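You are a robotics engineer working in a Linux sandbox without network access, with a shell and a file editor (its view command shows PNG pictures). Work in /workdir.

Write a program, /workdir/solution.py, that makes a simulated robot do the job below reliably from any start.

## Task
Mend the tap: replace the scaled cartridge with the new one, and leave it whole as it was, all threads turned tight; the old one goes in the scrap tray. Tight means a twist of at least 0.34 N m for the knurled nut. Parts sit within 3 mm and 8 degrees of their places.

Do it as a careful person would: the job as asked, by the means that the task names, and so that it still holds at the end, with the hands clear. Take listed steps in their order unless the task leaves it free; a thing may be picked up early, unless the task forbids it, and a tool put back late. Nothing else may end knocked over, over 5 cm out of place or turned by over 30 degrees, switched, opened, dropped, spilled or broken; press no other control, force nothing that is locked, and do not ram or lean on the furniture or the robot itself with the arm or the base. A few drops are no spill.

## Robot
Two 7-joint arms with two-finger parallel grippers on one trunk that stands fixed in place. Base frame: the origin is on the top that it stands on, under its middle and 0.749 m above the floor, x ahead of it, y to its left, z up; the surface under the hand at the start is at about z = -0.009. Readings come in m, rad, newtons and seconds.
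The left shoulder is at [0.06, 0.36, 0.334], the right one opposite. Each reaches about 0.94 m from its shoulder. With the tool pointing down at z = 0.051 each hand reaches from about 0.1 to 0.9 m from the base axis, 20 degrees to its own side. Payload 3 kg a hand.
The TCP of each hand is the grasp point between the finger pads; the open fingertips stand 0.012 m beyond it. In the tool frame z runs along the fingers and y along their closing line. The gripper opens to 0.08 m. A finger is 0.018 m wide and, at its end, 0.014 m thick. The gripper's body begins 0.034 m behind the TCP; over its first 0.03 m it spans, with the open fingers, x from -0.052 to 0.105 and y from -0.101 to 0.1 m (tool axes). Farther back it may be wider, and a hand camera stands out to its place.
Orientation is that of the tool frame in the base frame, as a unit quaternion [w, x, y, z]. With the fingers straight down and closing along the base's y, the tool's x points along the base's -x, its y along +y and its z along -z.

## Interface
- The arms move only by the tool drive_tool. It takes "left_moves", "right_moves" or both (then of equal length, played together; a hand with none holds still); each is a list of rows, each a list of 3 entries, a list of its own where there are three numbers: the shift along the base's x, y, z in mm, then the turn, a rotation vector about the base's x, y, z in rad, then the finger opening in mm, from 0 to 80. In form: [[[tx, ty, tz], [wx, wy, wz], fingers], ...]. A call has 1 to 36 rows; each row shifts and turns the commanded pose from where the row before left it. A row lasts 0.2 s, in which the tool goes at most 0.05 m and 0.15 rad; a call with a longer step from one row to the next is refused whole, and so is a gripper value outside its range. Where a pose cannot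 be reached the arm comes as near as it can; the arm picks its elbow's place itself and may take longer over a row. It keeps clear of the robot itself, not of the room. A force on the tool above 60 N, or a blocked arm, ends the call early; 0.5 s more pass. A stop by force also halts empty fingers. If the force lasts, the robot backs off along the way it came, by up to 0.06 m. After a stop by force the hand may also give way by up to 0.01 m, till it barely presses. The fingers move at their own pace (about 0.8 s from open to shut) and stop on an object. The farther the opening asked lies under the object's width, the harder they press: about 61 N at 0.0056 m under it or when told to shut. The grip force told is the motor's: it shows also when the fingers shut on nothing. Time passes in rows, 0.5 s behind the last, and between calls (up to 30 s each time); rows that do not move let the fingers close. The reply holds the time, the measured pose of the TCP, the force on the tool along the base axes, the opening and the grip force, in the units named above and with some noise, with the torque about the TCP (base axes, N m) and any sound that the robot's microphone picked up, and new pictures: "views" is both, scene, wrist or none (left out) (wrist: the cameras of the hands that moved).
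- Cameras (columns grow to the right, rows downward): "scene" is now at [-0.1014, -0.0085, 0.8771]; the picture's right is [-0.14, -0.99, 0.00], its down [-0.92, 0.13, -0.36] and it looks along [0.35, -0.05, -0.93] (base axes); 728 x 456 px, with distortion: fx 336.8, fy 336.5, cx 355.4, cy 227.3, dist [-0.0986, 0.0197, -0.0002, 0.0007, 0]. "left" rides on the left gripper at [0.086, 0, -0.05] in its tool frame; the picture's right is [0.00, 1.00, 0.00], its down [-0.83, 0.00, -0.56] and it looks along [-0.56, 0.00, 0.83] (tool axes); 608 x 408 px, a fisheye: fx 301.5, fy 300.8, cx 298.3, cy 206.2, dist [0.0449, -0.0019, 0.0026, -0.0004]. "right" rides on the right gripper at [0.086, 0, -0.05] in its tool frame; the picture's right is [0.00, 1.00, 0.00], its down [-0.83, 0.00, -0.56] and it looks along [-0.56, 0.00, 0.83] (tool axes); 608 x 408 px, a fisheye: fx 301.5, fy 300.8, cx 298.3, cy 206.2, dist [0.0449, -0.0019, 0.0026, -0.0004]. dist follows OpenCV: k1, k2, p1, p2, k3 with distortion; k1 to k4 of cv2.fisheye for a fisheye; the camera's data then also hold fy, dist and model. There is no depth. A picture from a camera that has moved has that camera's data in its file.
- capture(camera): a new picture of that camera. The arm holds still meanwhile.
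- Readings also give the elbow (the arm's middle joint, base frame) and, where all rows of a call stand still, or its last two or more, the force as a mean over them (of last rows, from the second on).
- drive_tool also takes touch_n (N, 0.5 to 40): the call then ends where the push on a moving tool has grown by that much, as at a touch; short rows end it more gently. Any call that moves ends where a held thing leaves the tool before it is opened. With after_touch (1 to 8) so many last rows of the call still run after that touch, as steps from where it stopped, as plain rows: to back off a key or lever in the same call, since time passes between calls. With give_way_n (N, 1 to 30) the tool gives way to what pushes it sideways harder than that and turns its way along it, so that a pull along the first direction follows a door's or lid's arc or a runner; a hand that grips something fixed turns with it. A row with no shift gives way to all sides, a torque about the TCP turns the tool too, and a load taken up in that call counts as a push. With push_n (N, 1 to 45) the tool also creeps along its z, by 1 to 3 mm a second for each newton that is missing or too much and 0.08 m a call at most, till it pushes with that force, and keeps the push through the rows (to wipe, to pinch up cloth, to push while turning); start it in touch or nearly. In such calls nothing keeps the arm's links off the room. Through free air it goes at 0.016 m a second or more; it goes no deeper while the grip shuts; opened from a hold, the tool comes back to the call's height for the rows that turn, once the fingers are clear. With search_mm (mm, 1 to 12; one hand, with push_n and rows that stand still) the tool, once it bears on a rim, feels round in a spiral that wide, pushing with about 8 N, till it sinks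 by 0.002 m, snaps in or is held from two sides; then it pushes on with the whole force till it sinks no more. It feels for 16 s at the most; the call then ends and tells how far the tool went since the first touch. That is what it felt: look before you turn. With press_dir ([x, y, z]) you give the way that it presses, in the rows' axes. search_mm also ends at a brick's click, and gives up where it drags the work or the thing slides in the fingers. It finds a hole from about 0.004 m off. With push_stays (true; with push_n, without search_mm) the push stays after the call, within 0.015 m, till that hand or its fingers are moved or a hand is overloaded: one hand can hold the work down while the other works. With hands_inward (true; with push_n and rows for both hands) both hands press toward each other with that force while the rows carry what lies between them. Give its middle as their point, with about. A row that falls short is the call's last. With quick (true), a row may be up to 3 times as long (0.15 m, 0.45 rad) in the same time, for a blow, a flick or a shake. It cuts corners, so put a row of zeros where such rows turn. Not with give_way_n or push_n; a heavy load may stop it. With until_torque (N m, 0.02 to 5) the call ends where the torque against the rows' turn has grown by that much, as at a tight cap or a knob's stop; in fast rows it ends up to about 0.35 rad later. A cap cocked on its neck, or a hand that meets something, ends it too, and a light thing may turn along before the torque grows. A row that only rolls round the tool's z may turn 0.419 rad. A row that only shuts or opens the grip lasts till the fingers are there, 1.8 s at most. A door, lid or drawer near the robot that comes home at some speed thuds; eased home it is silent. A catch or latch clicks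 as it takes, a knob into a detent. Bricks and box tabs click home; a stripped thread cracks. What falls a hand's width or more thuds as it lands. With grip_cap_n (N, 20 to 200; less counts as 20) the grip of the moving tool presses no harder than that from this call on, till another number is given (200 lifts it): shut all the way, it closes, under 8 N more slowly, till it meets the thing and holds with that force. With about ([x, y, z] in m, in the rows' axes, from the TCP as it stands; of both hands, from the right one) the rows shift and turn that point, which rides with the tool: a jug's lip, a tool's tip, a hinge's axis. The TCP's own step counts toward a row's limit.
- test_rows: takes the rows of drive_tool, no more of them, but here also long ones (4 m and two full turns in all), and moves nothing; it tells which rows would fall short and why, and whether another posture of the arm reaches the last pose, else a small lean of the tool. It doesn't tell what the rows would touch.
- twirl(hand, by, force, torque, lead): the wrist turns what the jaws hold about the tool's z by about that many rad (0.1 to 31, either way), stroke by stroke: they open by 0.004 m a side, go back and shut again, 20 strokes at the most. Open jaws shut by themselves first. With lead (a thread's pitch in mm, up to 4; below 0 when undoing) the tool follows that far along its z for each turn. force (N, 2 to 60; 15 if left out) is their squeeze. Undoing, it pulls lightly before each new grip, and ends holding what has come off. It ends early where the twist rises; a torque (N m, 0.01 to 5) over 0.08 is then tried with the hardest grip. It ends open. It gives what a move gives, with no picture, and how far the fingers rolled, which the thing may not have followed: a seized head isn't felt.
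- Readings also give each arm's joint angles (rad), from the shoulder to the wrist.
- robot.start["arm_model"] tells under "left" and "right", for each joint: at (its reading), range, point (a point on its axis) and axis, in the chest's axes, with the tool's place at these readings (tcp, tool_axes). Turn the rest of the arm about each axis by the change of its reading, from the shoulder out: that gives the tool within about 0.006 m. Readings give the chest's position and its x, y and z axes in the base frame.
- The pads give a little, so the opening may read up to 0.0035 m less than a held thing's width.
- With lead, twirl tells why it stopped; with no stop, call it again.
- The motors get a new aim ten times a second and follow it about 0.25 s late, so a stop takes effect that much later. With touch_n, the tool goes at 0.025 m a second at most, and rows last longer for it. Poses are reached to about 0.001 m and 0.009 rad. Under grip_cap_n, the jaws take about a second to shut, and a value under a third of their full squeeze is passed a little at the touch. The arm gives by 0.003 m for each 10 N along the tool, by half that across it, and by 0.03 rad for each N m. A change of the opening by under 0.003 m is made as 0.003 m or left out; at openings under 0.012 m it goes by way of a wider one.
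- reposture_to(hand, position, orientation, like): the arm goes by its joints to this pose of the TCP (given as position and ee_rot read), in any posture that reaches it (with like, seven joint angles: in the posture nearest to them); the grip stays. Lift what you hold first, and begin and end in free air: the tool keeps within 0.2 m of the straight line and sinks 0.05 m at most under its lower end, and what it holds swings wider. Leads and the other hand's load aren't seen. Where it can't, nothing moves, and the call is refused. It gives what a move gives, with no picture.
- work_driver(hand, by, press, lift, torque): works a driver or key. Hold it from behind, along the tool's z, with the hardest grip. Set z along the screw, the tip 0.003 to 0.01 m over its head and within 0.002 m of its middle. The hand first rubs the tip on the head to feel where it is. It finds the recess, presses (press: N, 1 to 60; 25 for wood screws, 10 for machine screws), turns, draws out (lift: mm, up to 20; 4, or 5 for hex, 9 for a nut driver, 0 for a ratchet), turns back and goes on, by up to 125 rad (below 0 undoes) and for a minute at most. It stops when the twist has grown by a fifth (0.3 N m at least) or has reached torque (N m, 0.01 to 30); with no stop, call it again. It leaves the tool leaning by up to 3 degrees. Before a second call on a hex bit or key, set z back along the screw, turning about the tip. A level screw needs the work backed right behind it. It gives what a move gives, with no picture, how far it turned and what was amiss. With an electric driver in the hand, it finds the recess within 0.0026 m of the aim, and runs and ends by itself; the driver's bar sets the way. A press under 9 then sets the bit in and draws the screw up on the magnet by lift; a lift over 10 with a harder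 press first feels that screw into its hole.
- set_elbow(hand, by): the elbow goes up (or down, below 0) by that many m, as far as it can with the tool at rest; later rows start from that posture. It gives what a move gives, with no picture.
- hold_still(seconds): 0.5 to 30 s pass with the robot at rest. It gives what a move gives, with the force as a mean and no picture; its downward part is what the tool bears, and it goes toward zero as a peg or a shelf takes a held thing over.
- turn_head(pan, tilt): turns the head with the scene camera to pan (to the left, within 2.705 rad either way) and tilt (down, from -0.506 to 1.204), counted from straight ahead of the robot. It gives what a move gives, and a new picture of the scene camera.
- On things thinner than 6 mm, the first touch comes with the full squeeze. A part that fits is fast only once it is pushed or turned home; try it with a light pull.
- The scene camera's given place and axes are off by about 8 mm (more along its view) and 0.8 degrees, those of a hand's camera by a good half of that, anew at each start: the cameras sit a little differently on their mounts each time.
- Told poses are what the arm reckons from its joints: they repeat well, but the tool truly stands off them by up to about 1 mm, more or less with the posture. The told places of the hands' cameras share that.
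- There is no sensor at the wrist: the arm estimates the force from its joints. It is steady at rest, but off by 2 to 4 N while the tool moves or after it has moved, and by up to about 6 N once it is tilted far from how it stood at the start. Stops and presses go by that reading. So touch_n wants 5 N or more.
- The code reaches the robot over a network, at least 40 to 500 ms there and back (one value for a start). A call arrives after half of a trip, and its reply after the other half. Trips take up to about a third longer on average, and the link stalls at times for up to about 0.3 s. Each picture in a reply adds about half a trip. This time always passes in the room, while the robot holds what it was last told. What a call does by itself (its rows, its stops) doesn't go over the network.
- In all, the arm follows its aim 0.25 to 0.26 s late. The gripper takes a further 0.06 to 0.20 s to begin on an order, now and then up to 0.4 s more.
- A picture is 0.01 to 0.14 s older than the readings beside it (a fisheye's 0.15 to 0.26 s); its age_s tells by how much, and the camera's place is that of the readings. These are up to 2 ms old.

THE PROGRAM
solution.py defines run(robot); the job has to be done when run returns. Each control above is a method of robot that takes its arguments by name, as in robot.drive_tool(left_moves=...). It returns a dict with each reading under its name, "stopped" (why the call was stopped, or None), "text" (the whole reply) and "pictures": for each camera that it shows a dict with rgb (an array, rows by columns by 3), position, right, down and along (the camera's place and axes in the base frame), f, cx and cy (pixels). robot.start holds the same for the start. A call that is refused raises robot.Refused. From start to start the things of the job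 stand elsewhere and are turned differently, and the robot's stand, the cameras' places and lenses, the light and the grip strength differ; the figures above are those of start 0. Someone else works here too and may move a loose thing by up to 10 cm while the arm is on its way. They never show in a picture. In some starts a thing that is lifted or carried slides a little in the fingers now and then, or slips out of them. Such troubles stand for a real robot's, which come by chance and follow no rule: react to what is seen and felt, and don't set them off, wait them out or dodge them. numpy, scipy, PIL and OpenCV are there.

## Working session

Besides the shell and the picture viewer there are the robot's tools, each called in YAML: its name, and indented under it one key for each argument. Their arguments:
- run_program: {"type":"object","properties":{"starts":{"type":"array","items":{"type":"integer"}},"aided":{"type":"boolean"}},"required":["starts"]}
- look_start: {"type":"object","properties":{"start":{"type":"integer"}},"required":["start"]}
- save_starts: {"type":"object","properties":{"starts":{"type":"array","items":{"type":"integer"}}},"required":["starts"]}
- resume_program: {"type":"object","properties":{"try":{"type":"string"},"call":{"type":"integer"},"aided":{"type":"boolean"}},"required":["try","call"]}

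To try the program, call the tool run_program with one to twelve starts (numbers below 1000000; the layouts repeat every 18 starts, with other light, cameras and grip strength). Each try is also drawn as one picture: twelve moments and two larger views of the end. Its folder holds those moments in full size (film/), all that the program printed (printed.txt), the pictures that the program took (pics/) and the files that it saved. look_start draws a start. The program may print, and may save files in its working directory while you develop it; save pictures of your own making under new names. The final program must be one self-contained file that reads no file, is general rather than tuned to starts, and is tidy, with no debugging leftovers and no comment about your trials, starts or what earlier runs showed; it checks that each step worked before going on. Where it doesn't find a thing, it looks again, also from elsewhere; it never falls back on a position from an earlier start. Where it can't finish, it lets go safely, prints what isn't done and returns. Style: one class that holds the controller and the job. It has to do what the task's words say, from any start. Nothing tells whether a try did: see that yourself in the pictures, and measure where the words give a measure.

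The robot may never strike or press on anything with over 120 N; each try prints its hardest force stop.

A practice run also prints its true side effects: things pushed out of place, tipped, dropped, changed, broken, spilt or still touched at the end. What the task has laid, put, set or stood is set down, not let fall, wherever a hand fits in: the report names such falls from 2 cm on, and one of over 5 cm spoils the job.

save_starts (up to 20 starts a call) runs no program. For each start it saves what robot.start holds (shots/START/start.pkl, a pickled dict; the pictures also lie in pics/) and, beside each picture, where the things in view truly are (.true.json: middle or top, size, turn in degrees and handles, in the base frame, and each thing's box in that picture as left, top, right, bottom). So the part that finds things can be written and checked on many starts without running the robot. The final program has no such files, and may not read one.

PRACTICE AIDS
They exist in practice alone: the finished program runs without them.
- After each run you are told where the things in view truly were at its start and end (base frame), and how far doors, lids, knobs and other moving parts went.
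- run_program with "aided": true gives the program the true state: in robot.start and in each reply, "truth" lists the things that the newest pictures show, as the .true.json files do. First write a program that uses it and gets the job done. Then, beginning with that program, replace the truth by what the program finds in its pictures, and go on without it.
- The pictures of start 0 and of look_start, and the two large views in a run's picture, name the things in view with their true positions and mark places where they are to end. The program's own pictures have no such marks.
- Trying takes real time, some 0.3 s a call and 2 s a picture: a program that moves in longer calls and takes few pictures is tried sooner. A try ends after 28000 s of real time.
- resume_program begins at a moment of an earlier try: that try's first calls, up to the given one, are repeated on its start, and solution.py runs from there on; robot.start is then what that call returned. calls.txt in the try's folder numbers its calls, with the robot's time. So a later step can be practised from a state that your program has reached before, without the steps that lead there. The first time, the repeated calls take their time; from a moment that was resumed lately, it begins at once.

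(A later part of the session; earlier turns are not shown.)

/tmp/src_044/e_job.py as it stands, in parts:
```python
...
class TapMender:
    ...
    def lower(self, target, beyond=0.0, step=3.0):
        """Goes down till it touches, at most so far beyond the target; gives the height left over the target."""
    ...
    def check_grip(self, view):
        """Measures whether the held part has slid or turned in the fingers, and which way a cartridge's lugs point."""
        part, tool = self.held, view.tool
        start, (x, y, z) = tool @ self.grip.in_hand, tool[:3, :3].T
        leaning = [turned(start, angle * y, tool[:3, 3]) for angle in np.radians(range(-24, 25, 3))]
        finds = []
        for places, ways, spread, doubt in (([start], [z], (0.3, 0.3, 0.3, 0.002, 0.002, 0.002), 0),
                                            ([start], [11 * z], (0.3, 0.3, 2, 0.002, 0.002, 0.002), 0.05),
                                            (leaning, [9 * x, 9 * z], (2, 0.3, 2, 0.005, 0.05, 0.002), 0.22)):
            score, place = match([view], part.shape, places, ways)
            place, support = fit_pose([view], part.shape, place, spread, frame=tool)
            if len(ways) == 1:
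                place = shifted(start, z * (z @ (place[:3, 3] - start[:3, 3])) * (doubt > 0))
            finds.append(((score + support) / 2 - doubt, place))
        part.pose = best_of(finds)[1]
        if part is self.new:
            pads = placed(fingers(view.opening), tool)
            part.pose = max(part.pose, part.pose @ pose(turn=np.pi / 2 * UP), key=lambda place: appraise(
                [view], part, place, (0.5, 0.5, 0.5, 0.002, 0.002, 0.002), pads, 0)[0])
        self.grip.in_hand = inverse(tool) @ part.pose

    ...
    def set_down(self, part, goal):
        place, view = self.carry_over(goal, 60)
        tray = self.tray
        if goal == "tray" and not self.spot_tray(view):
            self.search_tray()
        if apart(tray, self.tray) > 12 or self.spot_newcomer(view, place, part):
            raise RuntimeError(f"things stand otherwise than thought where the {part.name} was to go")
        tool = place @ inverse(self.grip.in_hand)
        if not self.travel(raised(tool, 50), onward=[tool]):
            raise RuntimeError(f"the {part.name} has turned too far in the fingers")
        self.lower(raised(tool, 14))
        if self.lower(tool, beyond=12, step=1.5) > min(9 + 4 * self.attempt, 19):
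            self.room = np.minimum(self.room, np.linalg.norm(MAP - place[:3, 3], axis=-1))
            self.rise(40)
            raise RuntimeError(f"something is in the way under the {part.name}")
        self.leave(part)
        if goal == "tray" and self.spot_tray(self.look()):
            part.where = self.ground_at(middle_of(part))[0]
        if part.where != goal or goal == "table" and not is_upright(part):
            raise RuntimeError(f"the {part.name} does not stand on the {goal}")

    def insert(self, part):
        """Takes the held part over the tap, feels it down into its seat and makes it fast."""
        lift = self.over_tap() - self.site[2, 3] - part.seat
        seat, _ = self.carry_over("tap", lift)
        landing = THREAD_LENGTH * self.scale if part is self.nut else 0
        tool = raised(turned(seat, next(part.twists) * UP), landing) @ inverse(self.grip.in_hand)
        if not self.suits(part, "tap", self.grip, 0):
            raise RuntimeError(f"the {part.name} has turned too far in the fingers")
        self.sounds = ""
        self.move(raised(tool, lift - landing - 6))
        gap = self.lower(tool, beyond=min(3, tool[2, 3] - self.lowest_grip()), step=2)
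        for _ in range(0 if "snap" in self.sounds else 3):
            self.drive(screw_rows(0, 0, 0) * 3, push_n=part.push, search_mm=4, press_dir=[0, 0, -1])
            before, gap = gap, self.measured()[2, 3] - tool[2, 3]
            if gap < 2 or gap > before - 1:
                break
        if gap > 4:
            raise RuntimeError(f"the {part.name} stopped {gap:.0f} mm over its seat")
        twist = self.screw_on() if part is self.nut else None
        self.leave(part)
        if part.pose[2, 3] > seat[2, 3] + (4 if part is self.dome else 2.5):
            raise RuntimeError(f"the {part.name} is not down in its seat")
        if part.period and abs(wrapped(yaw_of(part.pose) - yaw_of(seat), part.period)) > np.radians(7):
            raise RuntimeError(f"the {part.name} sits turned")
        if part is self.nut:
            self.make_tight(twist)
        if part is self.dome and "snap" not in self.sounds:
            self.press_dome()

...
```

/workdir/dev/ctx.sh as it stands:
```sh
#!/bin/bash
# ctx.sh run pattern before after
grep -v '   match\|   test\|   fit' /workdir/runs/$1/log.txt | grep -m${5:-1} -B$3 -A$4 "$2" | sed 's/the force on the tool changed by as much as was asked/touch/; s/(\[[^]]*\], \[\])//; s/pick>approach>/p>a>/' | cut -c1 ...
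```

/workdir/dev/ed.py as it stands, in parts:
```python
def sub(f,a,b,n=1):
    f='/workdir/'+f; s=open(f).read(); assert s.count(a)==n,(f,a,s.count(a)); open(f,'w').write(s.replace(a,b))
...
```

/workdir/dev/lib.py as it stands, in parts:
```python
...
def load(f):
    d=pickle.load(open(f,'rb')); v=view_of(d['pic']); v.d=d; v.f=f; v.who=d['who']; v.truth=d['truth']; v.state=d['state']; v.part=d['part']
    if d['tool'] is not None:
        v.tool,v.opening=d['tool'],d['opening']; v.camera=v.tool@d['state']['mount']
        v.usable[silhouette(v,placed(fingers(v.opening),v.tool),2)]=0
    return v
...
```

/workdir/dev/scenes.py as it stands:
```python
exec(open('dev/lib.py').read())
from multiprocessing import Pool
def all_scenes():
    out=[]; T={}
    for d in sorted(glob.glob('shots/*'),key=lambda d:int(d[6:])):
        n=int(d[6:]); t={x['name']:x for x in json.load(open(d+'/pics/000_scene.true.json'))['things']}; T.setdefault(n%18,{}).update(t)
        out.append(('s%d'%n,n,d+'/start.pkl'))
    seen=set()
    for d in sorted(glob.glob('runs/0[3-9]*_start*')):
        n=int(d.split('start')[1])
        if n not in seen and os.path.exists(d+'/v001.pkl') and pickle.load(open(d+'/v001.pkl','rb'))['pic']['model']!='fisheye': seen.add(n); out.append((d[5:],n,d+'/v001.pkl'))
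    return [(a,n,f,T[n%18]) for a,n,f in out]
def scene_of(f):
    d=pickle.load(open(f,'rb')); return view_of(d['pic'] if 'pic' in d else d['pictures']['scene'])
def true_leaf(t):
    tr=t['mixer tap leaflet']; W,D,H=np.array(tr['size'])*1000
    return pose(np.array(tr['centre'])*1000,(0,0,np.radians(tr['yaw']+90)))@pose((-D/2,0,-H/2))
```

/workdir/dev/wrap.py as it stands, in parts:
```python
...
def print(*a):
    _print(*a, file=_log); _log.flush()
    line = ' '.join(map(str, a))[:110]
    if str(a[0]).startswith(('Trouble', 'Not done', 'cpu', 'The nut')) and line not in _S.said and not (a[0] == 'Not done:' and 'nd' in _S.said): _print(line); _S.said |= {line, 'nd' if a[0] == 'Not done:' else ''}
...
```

```bash
cd /workdir && python3 - <<'E'
import sys; sys.path.insert(0,'dev')
from ed import *
f='src/e_job.py'
sub(f,'''        finds = []
        for places, ways, spread, doubt in (([start], [z], (0.3, 0.3, 0.3, 0.002, 0.002, 0.002), 0),
                                            ([start], [11 * z], (0.3, 0.3, 2, 0.002, 0.002, 0.002), 0.05),
                                            (leaning, [9 * x, 9 * z], (2, 0.3, 2, 0.005, 0.05, 0.002), 0.22)):
''','''        squash = max(self.grip.width - view.opening - 1, 0)
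        cases, finds = [([start], [z], (0.3, 0.3, 0.3, 0.002, 0.002, 0.002), 0),
                        ([start], [11 * z], (0.3, 0.3, 2, 0.002, 0.002, 0.002), 0.05),
                        (leaning, [9 * x, 9 * z], (2, 0.3, 2, 0.005, 0.05, 0.002), 0.22 + 0.1 * squash)], []
        for places, ways, spread, doubt in cases:
''',1)
sub(f,'(4 if part is self.dome else 2.5)','(4 if part is self.dome else 3)',1)
sub(f,'self.lower(tool, beyond=12, step=1.5)','self.lower(tool, beyond=12, step=1)',1)
E
sleep 300; cat /tmp/t22.out; ps aux | grep t22 | head -4
```

```text
agent    13708  0.0  0.0   4320  2644 ?        S    18:03   0:00 grep t22
```

```bash
cd /workdir; for i in $(seq 56); do [ -s /tmp/t22.out ] && break; sleep 10; done; cat /tmp/t22.out; cat > dev/t22b.py <<'E'
import pickle,numpy as np
res=pickle.load(open('/tmp/t22.pk','rb'))
print('NONE',[r for r in res if r[2]=='NONE']); res=[r for r in res if r[2]!='NONE']
for k in ('rough','leaf','tray','new'):
    print(k,'missing',[(r[0],r[1]) for r in res if r[2][k] is None])
    ok=[r for r in res if r[2][k] is not None]; A=np.abs([r[2][k] for r in ok]); print('  p50',np.percentile(A,50,0),'p95',np.percentile(A,95,0),'max',A.max(0))
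    print('  worst',[(r[0],r[1],r[2][k]) for r in sorted(ok,key=lambda r:-np.abs(r[2][k]).max())[:5]])
S=[r[3] for r in res]
for i,n in enumerate(('board','leaf','leaf2','tray')): print(n,[(r[0],r[1],r[3][i]) for r in sorted(res,key=lambda r:r[3][i])[:5]])
for l in range(18):
    W=np.array([r[2]['wall']+[r[2]['top']] for r in res if r[1]==l]); print(l,len(W),W.min(0),W.max(0))
E
python3 dev/t22b.py
```

```text
173
NONE []
rough missing []
  p50 [7. 7. 1.] p95 [17.  18.4  3. ] max [23 30  5]
  worst [('041_start52', 16, [-9, 30, -1]), ('039_start44', 8, [-10, 29, 0]), ('035_start26', 8, [-1, 24, -2]), ('039_start37', 1, [-23, -5, 0]), ('s26', 8, [1, 20, 0])]
leaf missing []
  p50 [3. 4. 0.] p95 [ 8. 13.  2.] max [10 22  4]
  worst [('035_start29', 11, [3, 22, -4]), ('044_start68', 14, [6, 21, 0]), ('s2019', 3, [2, 18, 1]), ('039_start42', 6, [0, -16, 0]), ('s2043', 9, [8, 15, 0])]
tray missing []
  p50 [3. 3. 1.] p95 [10.  9.  3.] max [15. 15.  4.]
  worst [('s18', 0, [-15.0, 7.0, 0]), ('039_start46', 10, [-1.0, 15.0, 2]), ('044_start64', 10, [-5.0, 12.0, 2]), ('s2016', 0, [-11.0, 0.0, 0]), ('s2050', 16, [-11.0, 7.0, 0])]
new missing [('039_start44', 8), ('044_start62', 8)]
  p50 [3. 2.] p95 [7. 5.] max [101. 462.]
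  worst [('s26', 8, [101.0, -462.0]), ('s4', 4, [9.0, 0.0]), ('035_start29', 11, [9.0, 6.0]), ('044_start68', 14, [9.0, 8.0]), ('s29', 11, [8.0, 6.0])]
board [('s2019', 3, 0.67), ('s2065', 13, 0.67), ('s3', 3, 0.69), ('s17', 17, 0.69), ('s2016', 0, 0.69)]
leaf [('s2142', 0, 2.82), ('s15', 15, 2.89), ('045_start72', 0, 2.92), ('s2058', 6, 2.95), ('s2040', 6, 2.98)]
leaf2 [('s2142', 0, 2.81), ('s15', 15, 2.91), ('045_start72', 0, 2.92), ('s2058', 6, 2.96), ('s2040', 6, 2.99)]
tray [('044_start67', 13, 0.86), ('s13', 13, 0.87), ('s31', 13, 0.87), ('035_start31', 13, 0.87), ('s2047', 13, 0.88)]
0 14 [7.0100e+02 5.1000e+01 4.0000e+00 4.8986e+04] [7.340e+02 8.700e+01 7.000e+00 5.219e+04]
1 10 [ 7.5800e+02 -1.3700e+02 -1.0000e+01  5.1304e+04] [ 7.7800e+02 -1.2000e+02 -9.0000e+00  5.7628e+04]
2 10 [7.3900e+02 9.2000e+01 7.0000e+00 4.9157e+04] [7.7100e+02 1.2100e+02 9.0000e+00 5.3515e+04]
3 10 [ 7.2000e+02 -2.2400e+02 -1.7000e+01  5.0982e+04] [ 7.420e+02 -1.930e+02 -1.500e+01  5.717e+04]
4 10 [7.7500e+02 9.6000e+01 7.0000e+00 4.5344e+04] [8.0500e+02 1.2400e+02 9.0000e+00 5.1467e+04]
5 10 [7.7400e+02 2.7000e+01 2.0000e+00 5.0081e+04] [8.0100e+02 4.2000e+01 3.0000e+00 5.4421e+04]
6 10 [7.6300e+02 6.7000e+01 5.0000e+00 5.1542e+04] [7.8000e+02 9.5000e+01 7.0000e+00 5.6097e+04]
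7 10 [ 7.7100e+02 -4.1000e+01 -3.0000e+00  5.1593e+04] [ 7.8900e+02 -1.4000e+01 -1.0000e+00  5.4835e+04]
8 10 [ 7.2800e+02 -2.0200e+02 -1.5000e+01  5.1646e+04] [ 7.5200e+02 -1.8300e+02 -1.4000e+01  5.3288e+04]
9 9 [7.7900e+02 2.7000e+01 2.0000e+00 4.8918e+04] [8.0400e+02 5.5000e+01 4.0000e+00 5.5318e+04]
10 10 [7.680e+02 1.350e+02 1.000e+01 4.759e+04] [7.9200e+02 1.5300e+02 1.1000e+01 5.4954e+04]
11 10 [7.4900e+02 2.6000e+01 2.0000e+00 4.7059e+04] [7.7700e+02 5.4000e+01 4.0000e+00 5.3419e+04]
12 8 [ 7.7600e+02 -4.1000e+01 -3.0000e+00  5.2643e+04] [ 8.0700e+02 -1.4000e+01 -1.0000e+00  5.6616e+04]
13 8 [ 7.6000e+02 -6.8000e+01 -5.0000e+00  4.5114e+04] [ 7.8300e+02 -4.0000e+01 -3.0000e+00  5.6908e+04]
14 8 [ 7.4400e+02 -1.5000e+02 -1.1000e+01  5.1266e+04] [ 7.8300e+02 -1.3700e+02 -1.0000e+01  5.6196e+04]
15 10 [ 7.5600e+02 -9.5000e+01 -7.0000e+00  4.6846e+04] [ 7.8300e+02 -6.6000e+01 -5.0000e+00  5.6824e+04]
16 8 [ 7.4900e+02 -1.4600e+02 -1.1000e+01  5.1212e+04] [ 7.8100e+02 -1.3300e+02 -1.0000e+01  5.5151e+04]
17 8 [ 7.3700e+02 -1.3400e+02 -1.0000e+01  5.1358e+04] [ 7.5800e+02 -1.1700e+02 -9.0000e+00  5.4999e+04]
```

```bash
cd /workdir; ./mk
```

```text
1575 build/plain.py
```

run_program:
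  starts: [84,85,86,87,88,89,90,91,92,93,94,2142]
  aided: true

```text
start 84: the program ran to its end; ended at 608 s after 281 calls; force stops 0; side effects: none; picture: runs/049_start84/film.png
truly, at the start (base frame, m): new cartridge middle [0.196, 0.177, 0.034], turned 42.0 degrees; tap lever middle [0.265, -0.001, 0.155], turned -91.0 degrees; dome cover middle [0.265, 0.034, 0.113], turned -91.0 degrees; scrap top [0.295, -0.147, -0.001], turned -68.0 degrees; mixer tap leaflet middle [0.557, -0.111, 0.122], turned -70.0 degrees
truly, at the end (base frame, m): tap lever middle [0.266, -0.001, 0.155], turned -89.0 degrees; dome cover middle [0.265, 0.034, 0.113], turned -92.0 degrees; scaled cartridge middle [0.297, -0.147, 0.038], turned -120.0 degrees; scrap top [0.295, -0.147, -0.001], turned -68.0 degrees; scrap tray middle [0.295, -0.147, 0.008], turned -68.0 degrees; mixer tap leaflet middle [0.557, -0.111, 0.122], turned -70.0 degrees
The nut bears 1.10 N m
cpu 49 s, pictures 49

start 85: the program ran to its end; ended at 774 s after 324 calls; force stops 0; side effects: none; picture: runs/049_start85/film.png
truly, at the start (base frame, m): new cartridge middle [0.353, -0.048, 0.035], turned 175.0 degrees; tap lever middle [0.249, -0.023, 0.155], turned -94.0 degrees; dome cover middle [0.251, 0.012, 0.114], turned -94.0 degrees; scrap top [0.272, -0.143, -0.001], turned -97.0 degrees; mixer tap leaflet middle [0.511, 0.027, 0.123], turned -102.0 degrees
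truly, at the end (base frame, m): new cartridge middle [0.251, 0.012, 0.119], turned -94.0 degrees; tap lever middle [0.249, -0.023, 0.155], turned -94.0 degrees; dome cover middle [0.251, 0.012, 0.114], turned -94.0 degrees; scaled cartridge middle [0.268, -0.146, 0.039], turned -100.0 degrees; scrap top [0.272, -0.143, -0.001], turned -97.0 degrees; mixer tap leaflet middle [0.511, 0.027, 0.123], turned -102.0 degrees; scrap tray middle [0.272, -0.143, 0.009], turned -97.0 degrees
Trouble: the dome cover slipped out of the fingers
The nut bears 1.04 N m
cpu 56 s, pictures 52

start 86: the program ran to its end; ended at 890 s after 369 calls; force stops 0; side effects: none; picture: runs/049_start86/film.png
truly, at the start (base frame, m): new cartridge middle [0.441, 0.164, 0.042], turned -113.0 degrees; tap lever middle [0.264, 0.039, 0.172], turned -100.0 degrees; dome cover middle [0.271, 0.076, 0.127], turned -100.0 degrees; scrap top [0.298, -0.189, 0.003], turned -65.0 degrees; mixer tap leaflet middle [0.595, -0.047, 0.141], turned -106.0 degrees
truly, at the end (base frame, m): new cartridge middle [0.271, 0.076, 0.133], turned -100.0 degrees; tap lever middle [0.264, 0.039, 0.172], turned -100.0 degrees; dome cover middle [0.271, 0.076, 0.127], turned -101.0 degrees; scaled cartridge middle [0.296, -0.185, 0.046], turned -117.0 degrees; scrap top [0.298, -0.189, 0.003], turned -65.0 degrees; mixer tap leaflet middle [0.595, -0.047, 0.141], turned -106.0 degrees; scrap tray middle [0.298, -0.189, 0.013], turned -65.0 degrees
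Trouble* 374 insert>carry_over>travel heard: thud
Trouble: the new cartridge slipped out of the fingers
Trouble: the new cartridge has turned too far in the fingers
Trouble: the new cartridge is not where it was let go
Trouble: the new cartridge needs another grip
The nut bears 1.05 N m
cpu 139 s, pictures 64

start 87: the program ran to its end; ended at 1046 s after 438 calls; force stops 0; side effects: none; picture: runs/049_start87/film.png
truly, at the start (base frame, m): new cartridge middle [0.277, 0.119, 0.04], turned -94.0 degrees; tap lever middle [0.244, -0.03, 0.163], turned -96.0 degrees; dome cover middle [0.247, 0.005, 0.121], turned -96.0 degrees; scrap top [0.249, -0.196, 0.003], turned -69.0 degrees; mixer tap leaflet middle [0.483, -0.078, 0.132], turned -99.0 degrees; scrap tray middle [0.249, -0.196, 0.012], turned -69.0 degrees
truly, at the end (base frame, m): new cartridge middle [0.247, 0.006, 0.126], turned -95.0 degrees; tap lever middle [0.244, -0.03, 0.163], turned -95.0 degrees; dome cover middle [0.247, 0.005, 0.121], turned -4.0 degrees; scaled cartridge middle [0.252, -0.196, 0.043], turned -120.0 degrees; scrap top [0.248, -0.196, 0.003], turned -69.0 degrees; mixer tap leaflet middle [0.483, -0.078, 0.132], turned -99.0 degrees; scrap tray middle [0.248, -0.196, 0.012], turned -69.0 degrees
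Trouble* 114 set_down>carry_over>travel heard: thud
Trouble: the dome cover slipped out of the fingers
Trouble: the hand could not get at the dome cover
Trouble: the dome cover does not stand on the table
Trouble* 291 set_down>travel the right forearm leant on something, up to 48 N
Trouble* 291 set_down>travel stopped in row 2 : the arm was blocked (forearm on something outside)
Trouble: the arm was stopped on its way
The nut bears 0.79 N m
Trouble* 848 insert>carry_over>travel heard: thud
Trouble: the stop ring slipped out of the fingers
Trouble* 870 insert>carry_over>travel heard: thud
cpu 87 s, pictures 66

start 88: the program ran to its end; ended at 747 s after 298 calls; force stops 0; side effects: none; picture: runs/049_start88/film.png
truly, at the start (base frame, m): new cartridge middle [0.216, 0.104, 0.036], turned -27.0 degrees; tap lever middle [0.244, -0.063, 0.163], turned -100.0 degrees; dome cover middle [0.251, -0.027, 0.119], turned -100.0 degrees; scrap top [0.258, -0.282, -0.002], turned -131.0 degrees; mixer tap leaflet middle [0.56, -0.182, 0.125], turned -108.0 degrees
truly, at the end (base frame, m): new cartridge middle [0.251, -0.027, 0.125], turned -100.0 degrees; tap lever middle [0.245, -0.064, 0.163], turned -100.0 degrees; dome cover middle [0.251, -0.027, 0.119], turned -101.0 degrees; scaled cartridge middle [0.25, -0.274, 0.04], turned -120.0 degrees; scrap top [0.258, -0.282, -0.002], turned -131.0 degrees; scrap tray middle [0.258, -0.282, 0.007], turned -131.0 degrees; mixer tap leaflet middle [0.56, -0.182, 0.125], turned -108.0 degrees
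Trouble: the dome cover slipped out of the fingers
The nut bears 1.12 N m
cpu 55 s, pictures 51

start 89: the program ran to its end; ended at 746 s after 313 calls; force stops 1, the hardest at 60 N; side effects: none; picture: runs/049_start89/film.png
truly, at the start (base frame, m): new cartridge middle [0.321, -0.13, 0.038], turned -159.0 degrees; tap lever middle [0.23, -0.067, 0.158], turned -99.0 degrees; dome cover middle [0.236, -0.033, 0.117], turned -99.0 degrees; scrap top [0.093, -0.15, 0.003], turned -95.0 degrees; mixer tap leaflet middle [0.519, -0.075, 0.13], turned -88.0 degrees
truly, at the end (base frame, m): new cartridge middle [0.236, -0.033, 0.122], turned -97.0 degrees; tap lever middle [0.231, -0.067, 0.158], turned -97.0 degrees; dome cover middle [0.236, -0.033, 0.117], turned -99.0 degrees; scaled cartridge middle [0.092, -0.146, 0.042], turned -80.0 degrees; scrap top [0.093, -0.15, 0.003], turned -95.0 degrees; mixer tap leaflet middle [0.519, -0.075, 0.13], turned -88.0 degrees; scrap tray middle [0.093, -0.15, 0.013], turned -95.0 degrees
Trouble* 378 set_down>lower>move stopped in row 17 : the force on the tool passed its limit at 60 N (the readi
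The nut bears 1.06 N m
cpu 49 s, pictures 50

start 90: the program ran to its end; ended at 833 s after 358 calls; force stops 0; side effects: none; picture: runs/049_start90/film.png
truly, at the start (base frame, m): new cartridge middle [0.149, 0.172, 0.029], turned -23.0 degrees; tap lever middle [0.199, 0.005, 0.146], turned -85.0 degrees; dome cover middle [0.195, 0.039, 0.106], turned -85.0 degrees; scrap top [0.284, -0.26, -0.005], turned -102.0 degrees; mixer tap leaflet middle [0.381, 0.116, 0.132], turned -81.0 degrees
truly, at the end (base frame, m): tap lever middle [0.198, 0.005, 0.146], turned -85.0 degrees; dome cover middle [0.195, 0.039, 0.106], turned -85.0 degrees; scaled cartridge middle [0.285, -0.264, 0.033], turned -100.0 degrees; scrap top [0.285, -0.26, -0.005], turned -102.0 degrees; mixer tap leaflet middle [0.381, 0.116, 0.132], turned -81.0 degrees
Trouble* 328 set_down>carry_over>travel heard: thud
Trouble: the knurled nut slipped out of the fingers
Trouble: things stand otherwise than thought where the old cartridge was to go
The nut bears 0.77 N m
cpu 61 s, pictures 53

start 91: the program ran to its end; ended at 763 s after 313 calls; force stops 0; side effects: none; picture: runs/049_start91/film.png
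truly, at the start (base frame, m): new cartridge middle [0.193, 0.189, 0.029], turned 166.0 degrees; tap lever middle [0.263, 0.049, 0.147], turned -99.0 degrees; dome cover middle [0.269, 0.082, 0.106], turned -99.0 degrees; scrap top [0.203, -0.19, -0.005], turned -98.0 degrees; mixer tap leaflet middle [0.597, 0.141, 0.121], turned -86.0 degrees
truly, at the end (base frame, m): new cartridge middle [0.268, 0.083, 0.111], turned -97.0 degrees; tap lever middle [0.264, 0.049, 0.147], turned -97.0 degrees; dome cover middle [0.269, 0.082, 0.106], turned -100.0 degrees; scaled cartridge middle [0.201, -0.184, 0.033], turned -100.0 degrees; scrap top [0.204, -0.188, -0.005], turned -98.0 degrees; mixer tap leaflet middle [0.597, 0.141, 0.121], turned -86.0 degrees; scrap tray middle [0.204, -0.188, 0.004], turned -98.0 degrees
The nut bears 1.03 N m
cpu 49 s, pictures 50

start 92: the program ran to its end; ended at 766 s after 332 calls; force stops 0; side effects: none; picture: runs/049_start92/film.png
truly, at the start (base frame, m): new cartridge middle [0.249, 0.232, 0.036], turned 142.0 degrees; tap lever middle [0.236, 0.026, 0.165], turned -82.0 degrees; dome cover middle [0.231, 0.063, 0.12], turned -82.0 degrees; scrap top [0.221, -0.162, -0.002], turned -111.0 degrees; mixer tap leaflet middle [0.507, 0.045, 0.135], turned -73.0 degrees
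truly, at the end (base frame, m): tap lever middle [0.236, 0.026, 0.165], turned -82.0 degrees; dome cover middle [0.231, 0.063, 0.12], turned -82.0 degrees; scaled cartridge middle [0.217, -0.159, 0.04], turned -20.0 degrees; scrap top [0.221, -0.162, -0.002], turned -111.0 degrees; mixer tap leaflet middle [0.507, 0.045, 0.135], turned -73.0 degrees; scrap tray middle [0.221, -0.162, 0.008], turned -111.0 degrees
The nut bears 1.10 N m
Trouble: the fingers missed the stop ring
cpu 55 s, pictures 51

start 93: the program ran to its end; ended at 758 s after 310 calls; force stops 0; side effects: none; picture: runs/049_start93/film.png
truly, at the start (base frame, m): new cartridge middle [0.172, 0.089, 0.038], turned -75.0 degrees; tap lever middle [0.26, 0.081, 0.158], turned -105.0 degrees; dome cover middle [0.269, 0.115, 0.116], turned -105.0 degrees; scrap top [0.159, -0.18, 0.002], turned -127.0 degrees; mixer tap leaflet middle [0.492, 0.125, 0.14], turned -107.0 degrees
truly, at the end (base frame, m): new cartridge middle [0.268, 0.115, 0.122], turned 74.0 degrees; tap lever middle [0.259, 0.081, 0.158], turned -106.0 degrees; dome cover middle [0.269, 0.115, 0.116], turned -105.0 degrees; scaled cartridge middle [0.16, -0.176, 0.042], turned -80.0 degrees; scrap top [0.16, -0.18, 0.002], turned -127.0 degrees; mixer tap leaflet middle [0.492, 0.125, 0.14], turned -107.0 degrees
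The nut bears 0.80 N m
cpu 54 s, pictures 50

start 94: the program ran to its end; ended at 727 s after 321 calls; force stops 0; side effects: none; picture: runs/049_start94/film.png
truly, at the start (base frame, m): new cartridge middle [0.085, 0.171, 0.032], turned 148.0 degrees; tap lever middle [0.255, 0.117, 0.151], turned -82.0 degrees; dome cover middle [0.25, 0.151, 0.11], turned -82.0 degrees; scrap top [0.17, -0.088, -0.004], turned -115.0 degrees; mixer tap leaflet middle [0.545, 0.267, 0.126], turned -64.0 degrees
truly, at the end (base frame, m): tap lever middle [0.256, 0.117, 0.151], turned -79.0 degrees; dome cover middle [0.25, 0.151, 0.11], turned -82.0 degrees; scaled cartridge middle [0.168, -0.086, 0.035], turned -80.0 degrees; scrap top [0.17, -0.088, -0.004], turned -115.0 degrees; mixer tap leaflet middle [0.545, 0.267, 0.126], turned -64.0 degrees; scrap tray middle [0.17, -0.088, 0.006], turned -115.0 degrees
The nut bears 1.02 N m
cpu 47 s, pictures 50

start 2142: the program ran to its end; ended at 787 s after 310 calls; force stops 0; side effects: none; picture: runs/049_start2142/film.png
truly, at the start (base frame, m): new cartridge middle [0.149, 0.172, 0.029], turned -23.0 degrees; tap lever middle [0.199, 0.005, 0.146], turned -85.0 degrees; dome cover middle [0.195, 0.039, 0.106], turned -85.0 degrees; scrap top [0.284, -0.26, -0.005], turned -102.0 degrees
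truly, at the end (base frame, m): tap lever middle [0.198, 0.005, 0.146], turned -85.0 degrees; dome cover middle [0.195, 0.039, 0.106], turned -85.0 degrees; scaled cartridge middle [0.281, -0.26, 0.033], turned -120.0 degrees; scrap top [0.284, -0.26, -0.005], turned -102.0 degrees; mixer tap leaflet middle [0.381, 0.116, 0.132], turned -81.0 degrees
The nut bears 1.03 N m
cpu 50 s, pictures 52
```

```bash
cd /workdir; grep -v '   match\|   fit' runs/049_start87/log.txt | grep -m1 -B12 -A12 "Trouble\* 291" | cut -c1-260; cat dev/arm.py; dev/ctx.sh 049_start92 "fingers missed" 10 10
```

```text
 270.8 approach>look [416.1, -500.7, 94.2] h0.8 l31.2 F[0.0, 0.5, -1.9] Tz-0.18 w78.5 
   SEE ground v[21] dome cover 0.56 [410.3, -502.0, 27.5] l90 ('TRUE', [0.41, -0.502, 0.027], 90)
 272.9 pick>move [415.3, -502.2, 86.7] h-0.3 l31.7 F[-0.1, 0.4, -1.2] Tz-0.08 w78.5 
 277.5 pick>lower>move [415.8, -502.3, 31.0] h-0.2 l31.6 F[-0.7, 0.8, -2.1] Tz-0.21 w78.5 
 279.6 pick>set_fingers [415.6, -502.2, 31.0] h-0.2 l31.6 F[-0.7, 0.6, -2.1] Tz-0.21 w53.5 
   grip force 18.0
 281.3 pick>take>rise>move [414.9, -502.2, 47.1] h-0.3 l31.6 F[-0.1, 1.7, -5.2] Tz-0.25 w53.1 
 282.5 lift_clear>rise>move [415.0, -501.9, 61.2] h-0.2 l31.6 F[-1.6, 1.7, -5.5] Tz-0.24 w53.1 
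 287.8 set_down>carry_over>travel [412.3, -496.4, 91.8] h-0.0 l57.4 F[-1.7, -1.2, -0.7] Tz-0.16 w53.1 ([-2.365, -0.986, 2.084, 2.07, 0.403, 1.59, -0.719], [])
 288.8 set_down>carry_over>look [412.2, -496.5, 91.7] h-0.0 l57.4 F[-1.8, -1.4, -0.8] Tz-0.17 w53.1 
   GRIP dome cover moved [ 0.   -0.    1.42] turned [ 0. -0.  0.]
 291.0 set_down>travel [414.9, -496.6, 85.7] h-0.3 l56.9 F[-1.2, -1.6, -1.1] Tz-0.15 w53.1 ([-2.377, -0.997, 2.094, 2.059, 0.417, 1.583, -0.717], ['the right forearm leant on something, up to 48 N', 'hardest press of base, trunk or arm so far: 32 N', 'stopped 
Trouble* 291 set_down>travel the right forearm leant on something, up to 48 N
Trouble* 291 set_down>travel stopped in row 2 : the arm was blocked (forearm on something outside)
Trouble: the arm was stopped on its way
 293.4 set_down>carry_over>travel [412.1, -496.7, 91.5] h-40.1 l57.7 F[-0.5, -1.2, -1.5] Tz-0.12 w53.1 ([-2.611, -0.997, 2.07, 2.011, 0.731, 1.854, -0.408], ['hardest press of base, trunk or arm so far: 32 N'])
 294.4 set_down>carry_over>look [412.2, -496.4, 91.3] h-40.0 l57.5 F[-0.7, -1.3, -1.5] Tz-0.10 w53.1 ['hardest press of base, trunk or arm so far: 32 N']
   GRIP dome cover moved [ 0. -0.  0.] turned [0. 0. 0.]
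 296.2 set_down>travel [411.5, -496.1, 81.3] h-40.0 l57.0 F[-1.1, -1.6, -0.7] Tz-0.20 w53.1 ([-2.611, -1.011, 2.08, 2.016, 0.747, 1.831, -0.412], ['hardest press of base, trunk or arm so far: 32 N'])
 299.4 set_down>lower>move [411.8, -495.5, 46.1] h-39.9 l57.2 F[-2.3, -1.6, -0.8] Tz-0.25 w53.1 ['hardest press of base, trunk or arm so far: 32 N']
 305.6 set_down>lower>move [412.2, -495.6, 18.7] h-39.8 l57.4 F[-2.7, -1.3, 0.4] Tz-0.10 w53.1 ['hardest press of base, trunk or arm so far: 32 N']
 306.7 set_down>leave>let_go>set_fingers [412.2, -495.7, 18.7] h-39.8 l57.4 F[-2.5, -1.2, 0.5] Tz-0.08 w78.2 ['hardest press of base, trunk or arm so far: 32 N']
 307.7 set_down>leave>look [412.2, -495.7, 18.7] h-39.8 l57.4 F[-2.6, -1.1, 0.4] Tz-0.09 w78.2 ['hardest press of base, trunk or arm so far: 32 N']
   SEE ground v[24] dome cover 0.54 [408.1, -492.2, 24.1] l0 ('TRUE', [0.408, -0.493, 0.023], 0)
 310.5 set_down>leave>rise>move [411.7, -495.6, 80.8] h-39.9 l57.4 F[0.6, -1.8, -5.6] Tz-0.12 w78.2 ['hardest press of base, trunk or arm so far: 32 N']
exec(open('dev/lib.py').read())
import re
DH=[(0,0,0),(0,0,-90),(0,316,90),(82.5,0,90),(-82.5,384,-90),(0,0,90),(88,0,90)]
S=pickle.load(open('shots/0/start.pkl','rb')); AM=S['arm_model']['right']
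def fk(q):
    J=[dict(point=p,axis=a,at=t) for p,a,t in zip(AM['point'],AM['axis'],AM['at'])]
    T=pose((0,0,334)); out=[]
    for j,a in zip(J,q):
        p=np.array(j['point'])*1000; ax=np.array(j['axis']); out.append((apply(T,p),T[:3,:3]@ax)); T=T@pose(p,ax*(a-j['at']))@pose(-p)
    return out,apply(T,np.array(AM['tcp'])*1000)
if __name__=='__main__':
  for run in sorted(glob.glob('runs/'+sys.argv[1])):
    st=last_state(run[5:]); tr=pickle.load(open(files(run[5:])[1],'rb'))['truth'].get('mixer tap leaflet'); worst=[]
    if tr:
        W,D,H=np.array(tr['size'])*1000; L=pose(np.array(tr['centre'])*1000,(0,0,np.radians(tr['yaw']+90)))@pose((-D/2,0,-H/2))
        leaf=placed([block((0,3),(-W/2,W/2),(0,H/np.cos(.56)),frame=pose(turn=(0,.56,0)))],L)
    for l in open(run+'/log.txt'):
        m=re.match(r'\s*([\d.]+) (\S+) (\[.*?\]) h(\S+) l(\S+) .*\((\[.*?\]),',l)
        if not m or float(m[5])>2: continue
        q=eval(m[6]); o,t=fk(q); T=tool_pose(eval(m[3]),np.radians(float(m[4]))); w,ax=o[5]; F=forearm_of(T); ax=ax*np.sign(ax@(F[1]-F[0])); up=unit(o[3][0]-w)
        P=np.array([w,w+75*ax,w+100*up,w+100*up+75*ax])
        worst.append((np.linalg.norm(w-F[0]),np.linalg.norm(P[1]-F[1]),distance(leaf,P).min()-55 if tr else 0,distance(placed(LEAFLET,st['leaflet']),F).min()-70,(o[3][0]-SHOULDER)@unit(F[1]-F[0]),float(m[1])))
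    worst=np.array(worst); print(run,'wrist err, bulge err',worst[:,:2].max(0),'min true gap',worst[worst[:,2].argmin(),2:],'elbow left',worst[:,4].min(),worst[:,4].max())
Done: screw the knurled nut tight
 595.2 approach>go_above>travel [427.2, -304.2, 69.3] h40.1 l0.3 F[0.3, -1.2, 0.7] Tz-0.10 w59.8 
 596.0 approach>look [427.0, -304.2, 69.4] h40.1 l0.4 F[0.3, -1.2, 0.8] Tz-0.09 w59.8 
   SEE ground v[37] stop ring 0.72 [428.3, -303.7, -1.6] l0 ('TRUE', [0.428, -0.304, -0.001], 0)
 597.1 pick>move [427.9, -304.5, 62.3] h40.1 l0.5 F[1.1, -2.1, 1.5] Tz-0.18 w59.8 
 601.6 pick>lower>move [428.7, -304.1, 9.0] h40.1 l0.1 F[0.0, 0.0, 2.1] Tz-0.06 w59.8 
 605.2 pick>set_fingers [428.5, -304.2, 8.6] h39.7 l0.1 F[-0.5, 1.7, 0.6] Tz-0.06 w0.0 
   grip force 35.0
 606.6 pick>set_fingers [428.3, -304.2, 9.2] h39.7 l0.0 F[-0.4, 1.0, -0.3] Tz-0.08 w59.8 
 608.4 pick>rise>move [428.8, -303.9, 71.3] h39.7 l0.3 F[1.9, 2.0, -0.7] Tz-0.10 w59.8 
Trouble: the fingers missed the stop ring
 611.0 approach>go_above>travel [428.2, -304.4, 69.4] h90.3 l0.0 F[0.7, -0.7, 2.3] Tz-0.11 w59.8 
 611.8 approach>look [428.1, -304.3, 69.4] h90.1 l0.0 F[0.8, -0.9, 2.2] Tz-0.11 w59.8 
   SEE ground v[38] stop ring -0.23 [451.0, -287.0, -1.6] l0 ('TRUE', [0.346, -0.334, -0.001], 0)
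   SEE ground v[38] stop ring 0.77 [345.5, -334.0, -1.6] l0 ('TRUE', [0.346, -0.334, -0.001], 0)
   SEE ground v[38] stop ring -0.13 [407.0, -207.9, -1.7] l0 ('TRUE', [0.346, -0.334, -0.001], 0)
 616.8 approach>go_above>travel [344.8, -333.2, 70.2] h90.1 l0.0 F[-0.3, 0.2, 2.1] Tz-0.02 w59.8 
 617.6 approach>look [344.6, -333.4, 70.2] h90.1 l0.0 F[-0.4, 0.2, 2.3] Tz-0.02 w59.8 
   SEE ground v[38, 39] stop ring 0.74 [345.7, -334.2, -1.4] l0 ('TRUE', [0.346, -0.334, -0.001], 0)
 619.8 pick>move [346.8, -335.0, 62.5] h90.0 l0.0 F[0.3, -1.0, 1.3] Tz-0.05 w59.8 
 624.2 pick>lower>move [345.3, -334.0, 9.9] h90.0 l0.0 F[-0.9, -0.3, 1.3] Tz-0.16 w59.8 
```

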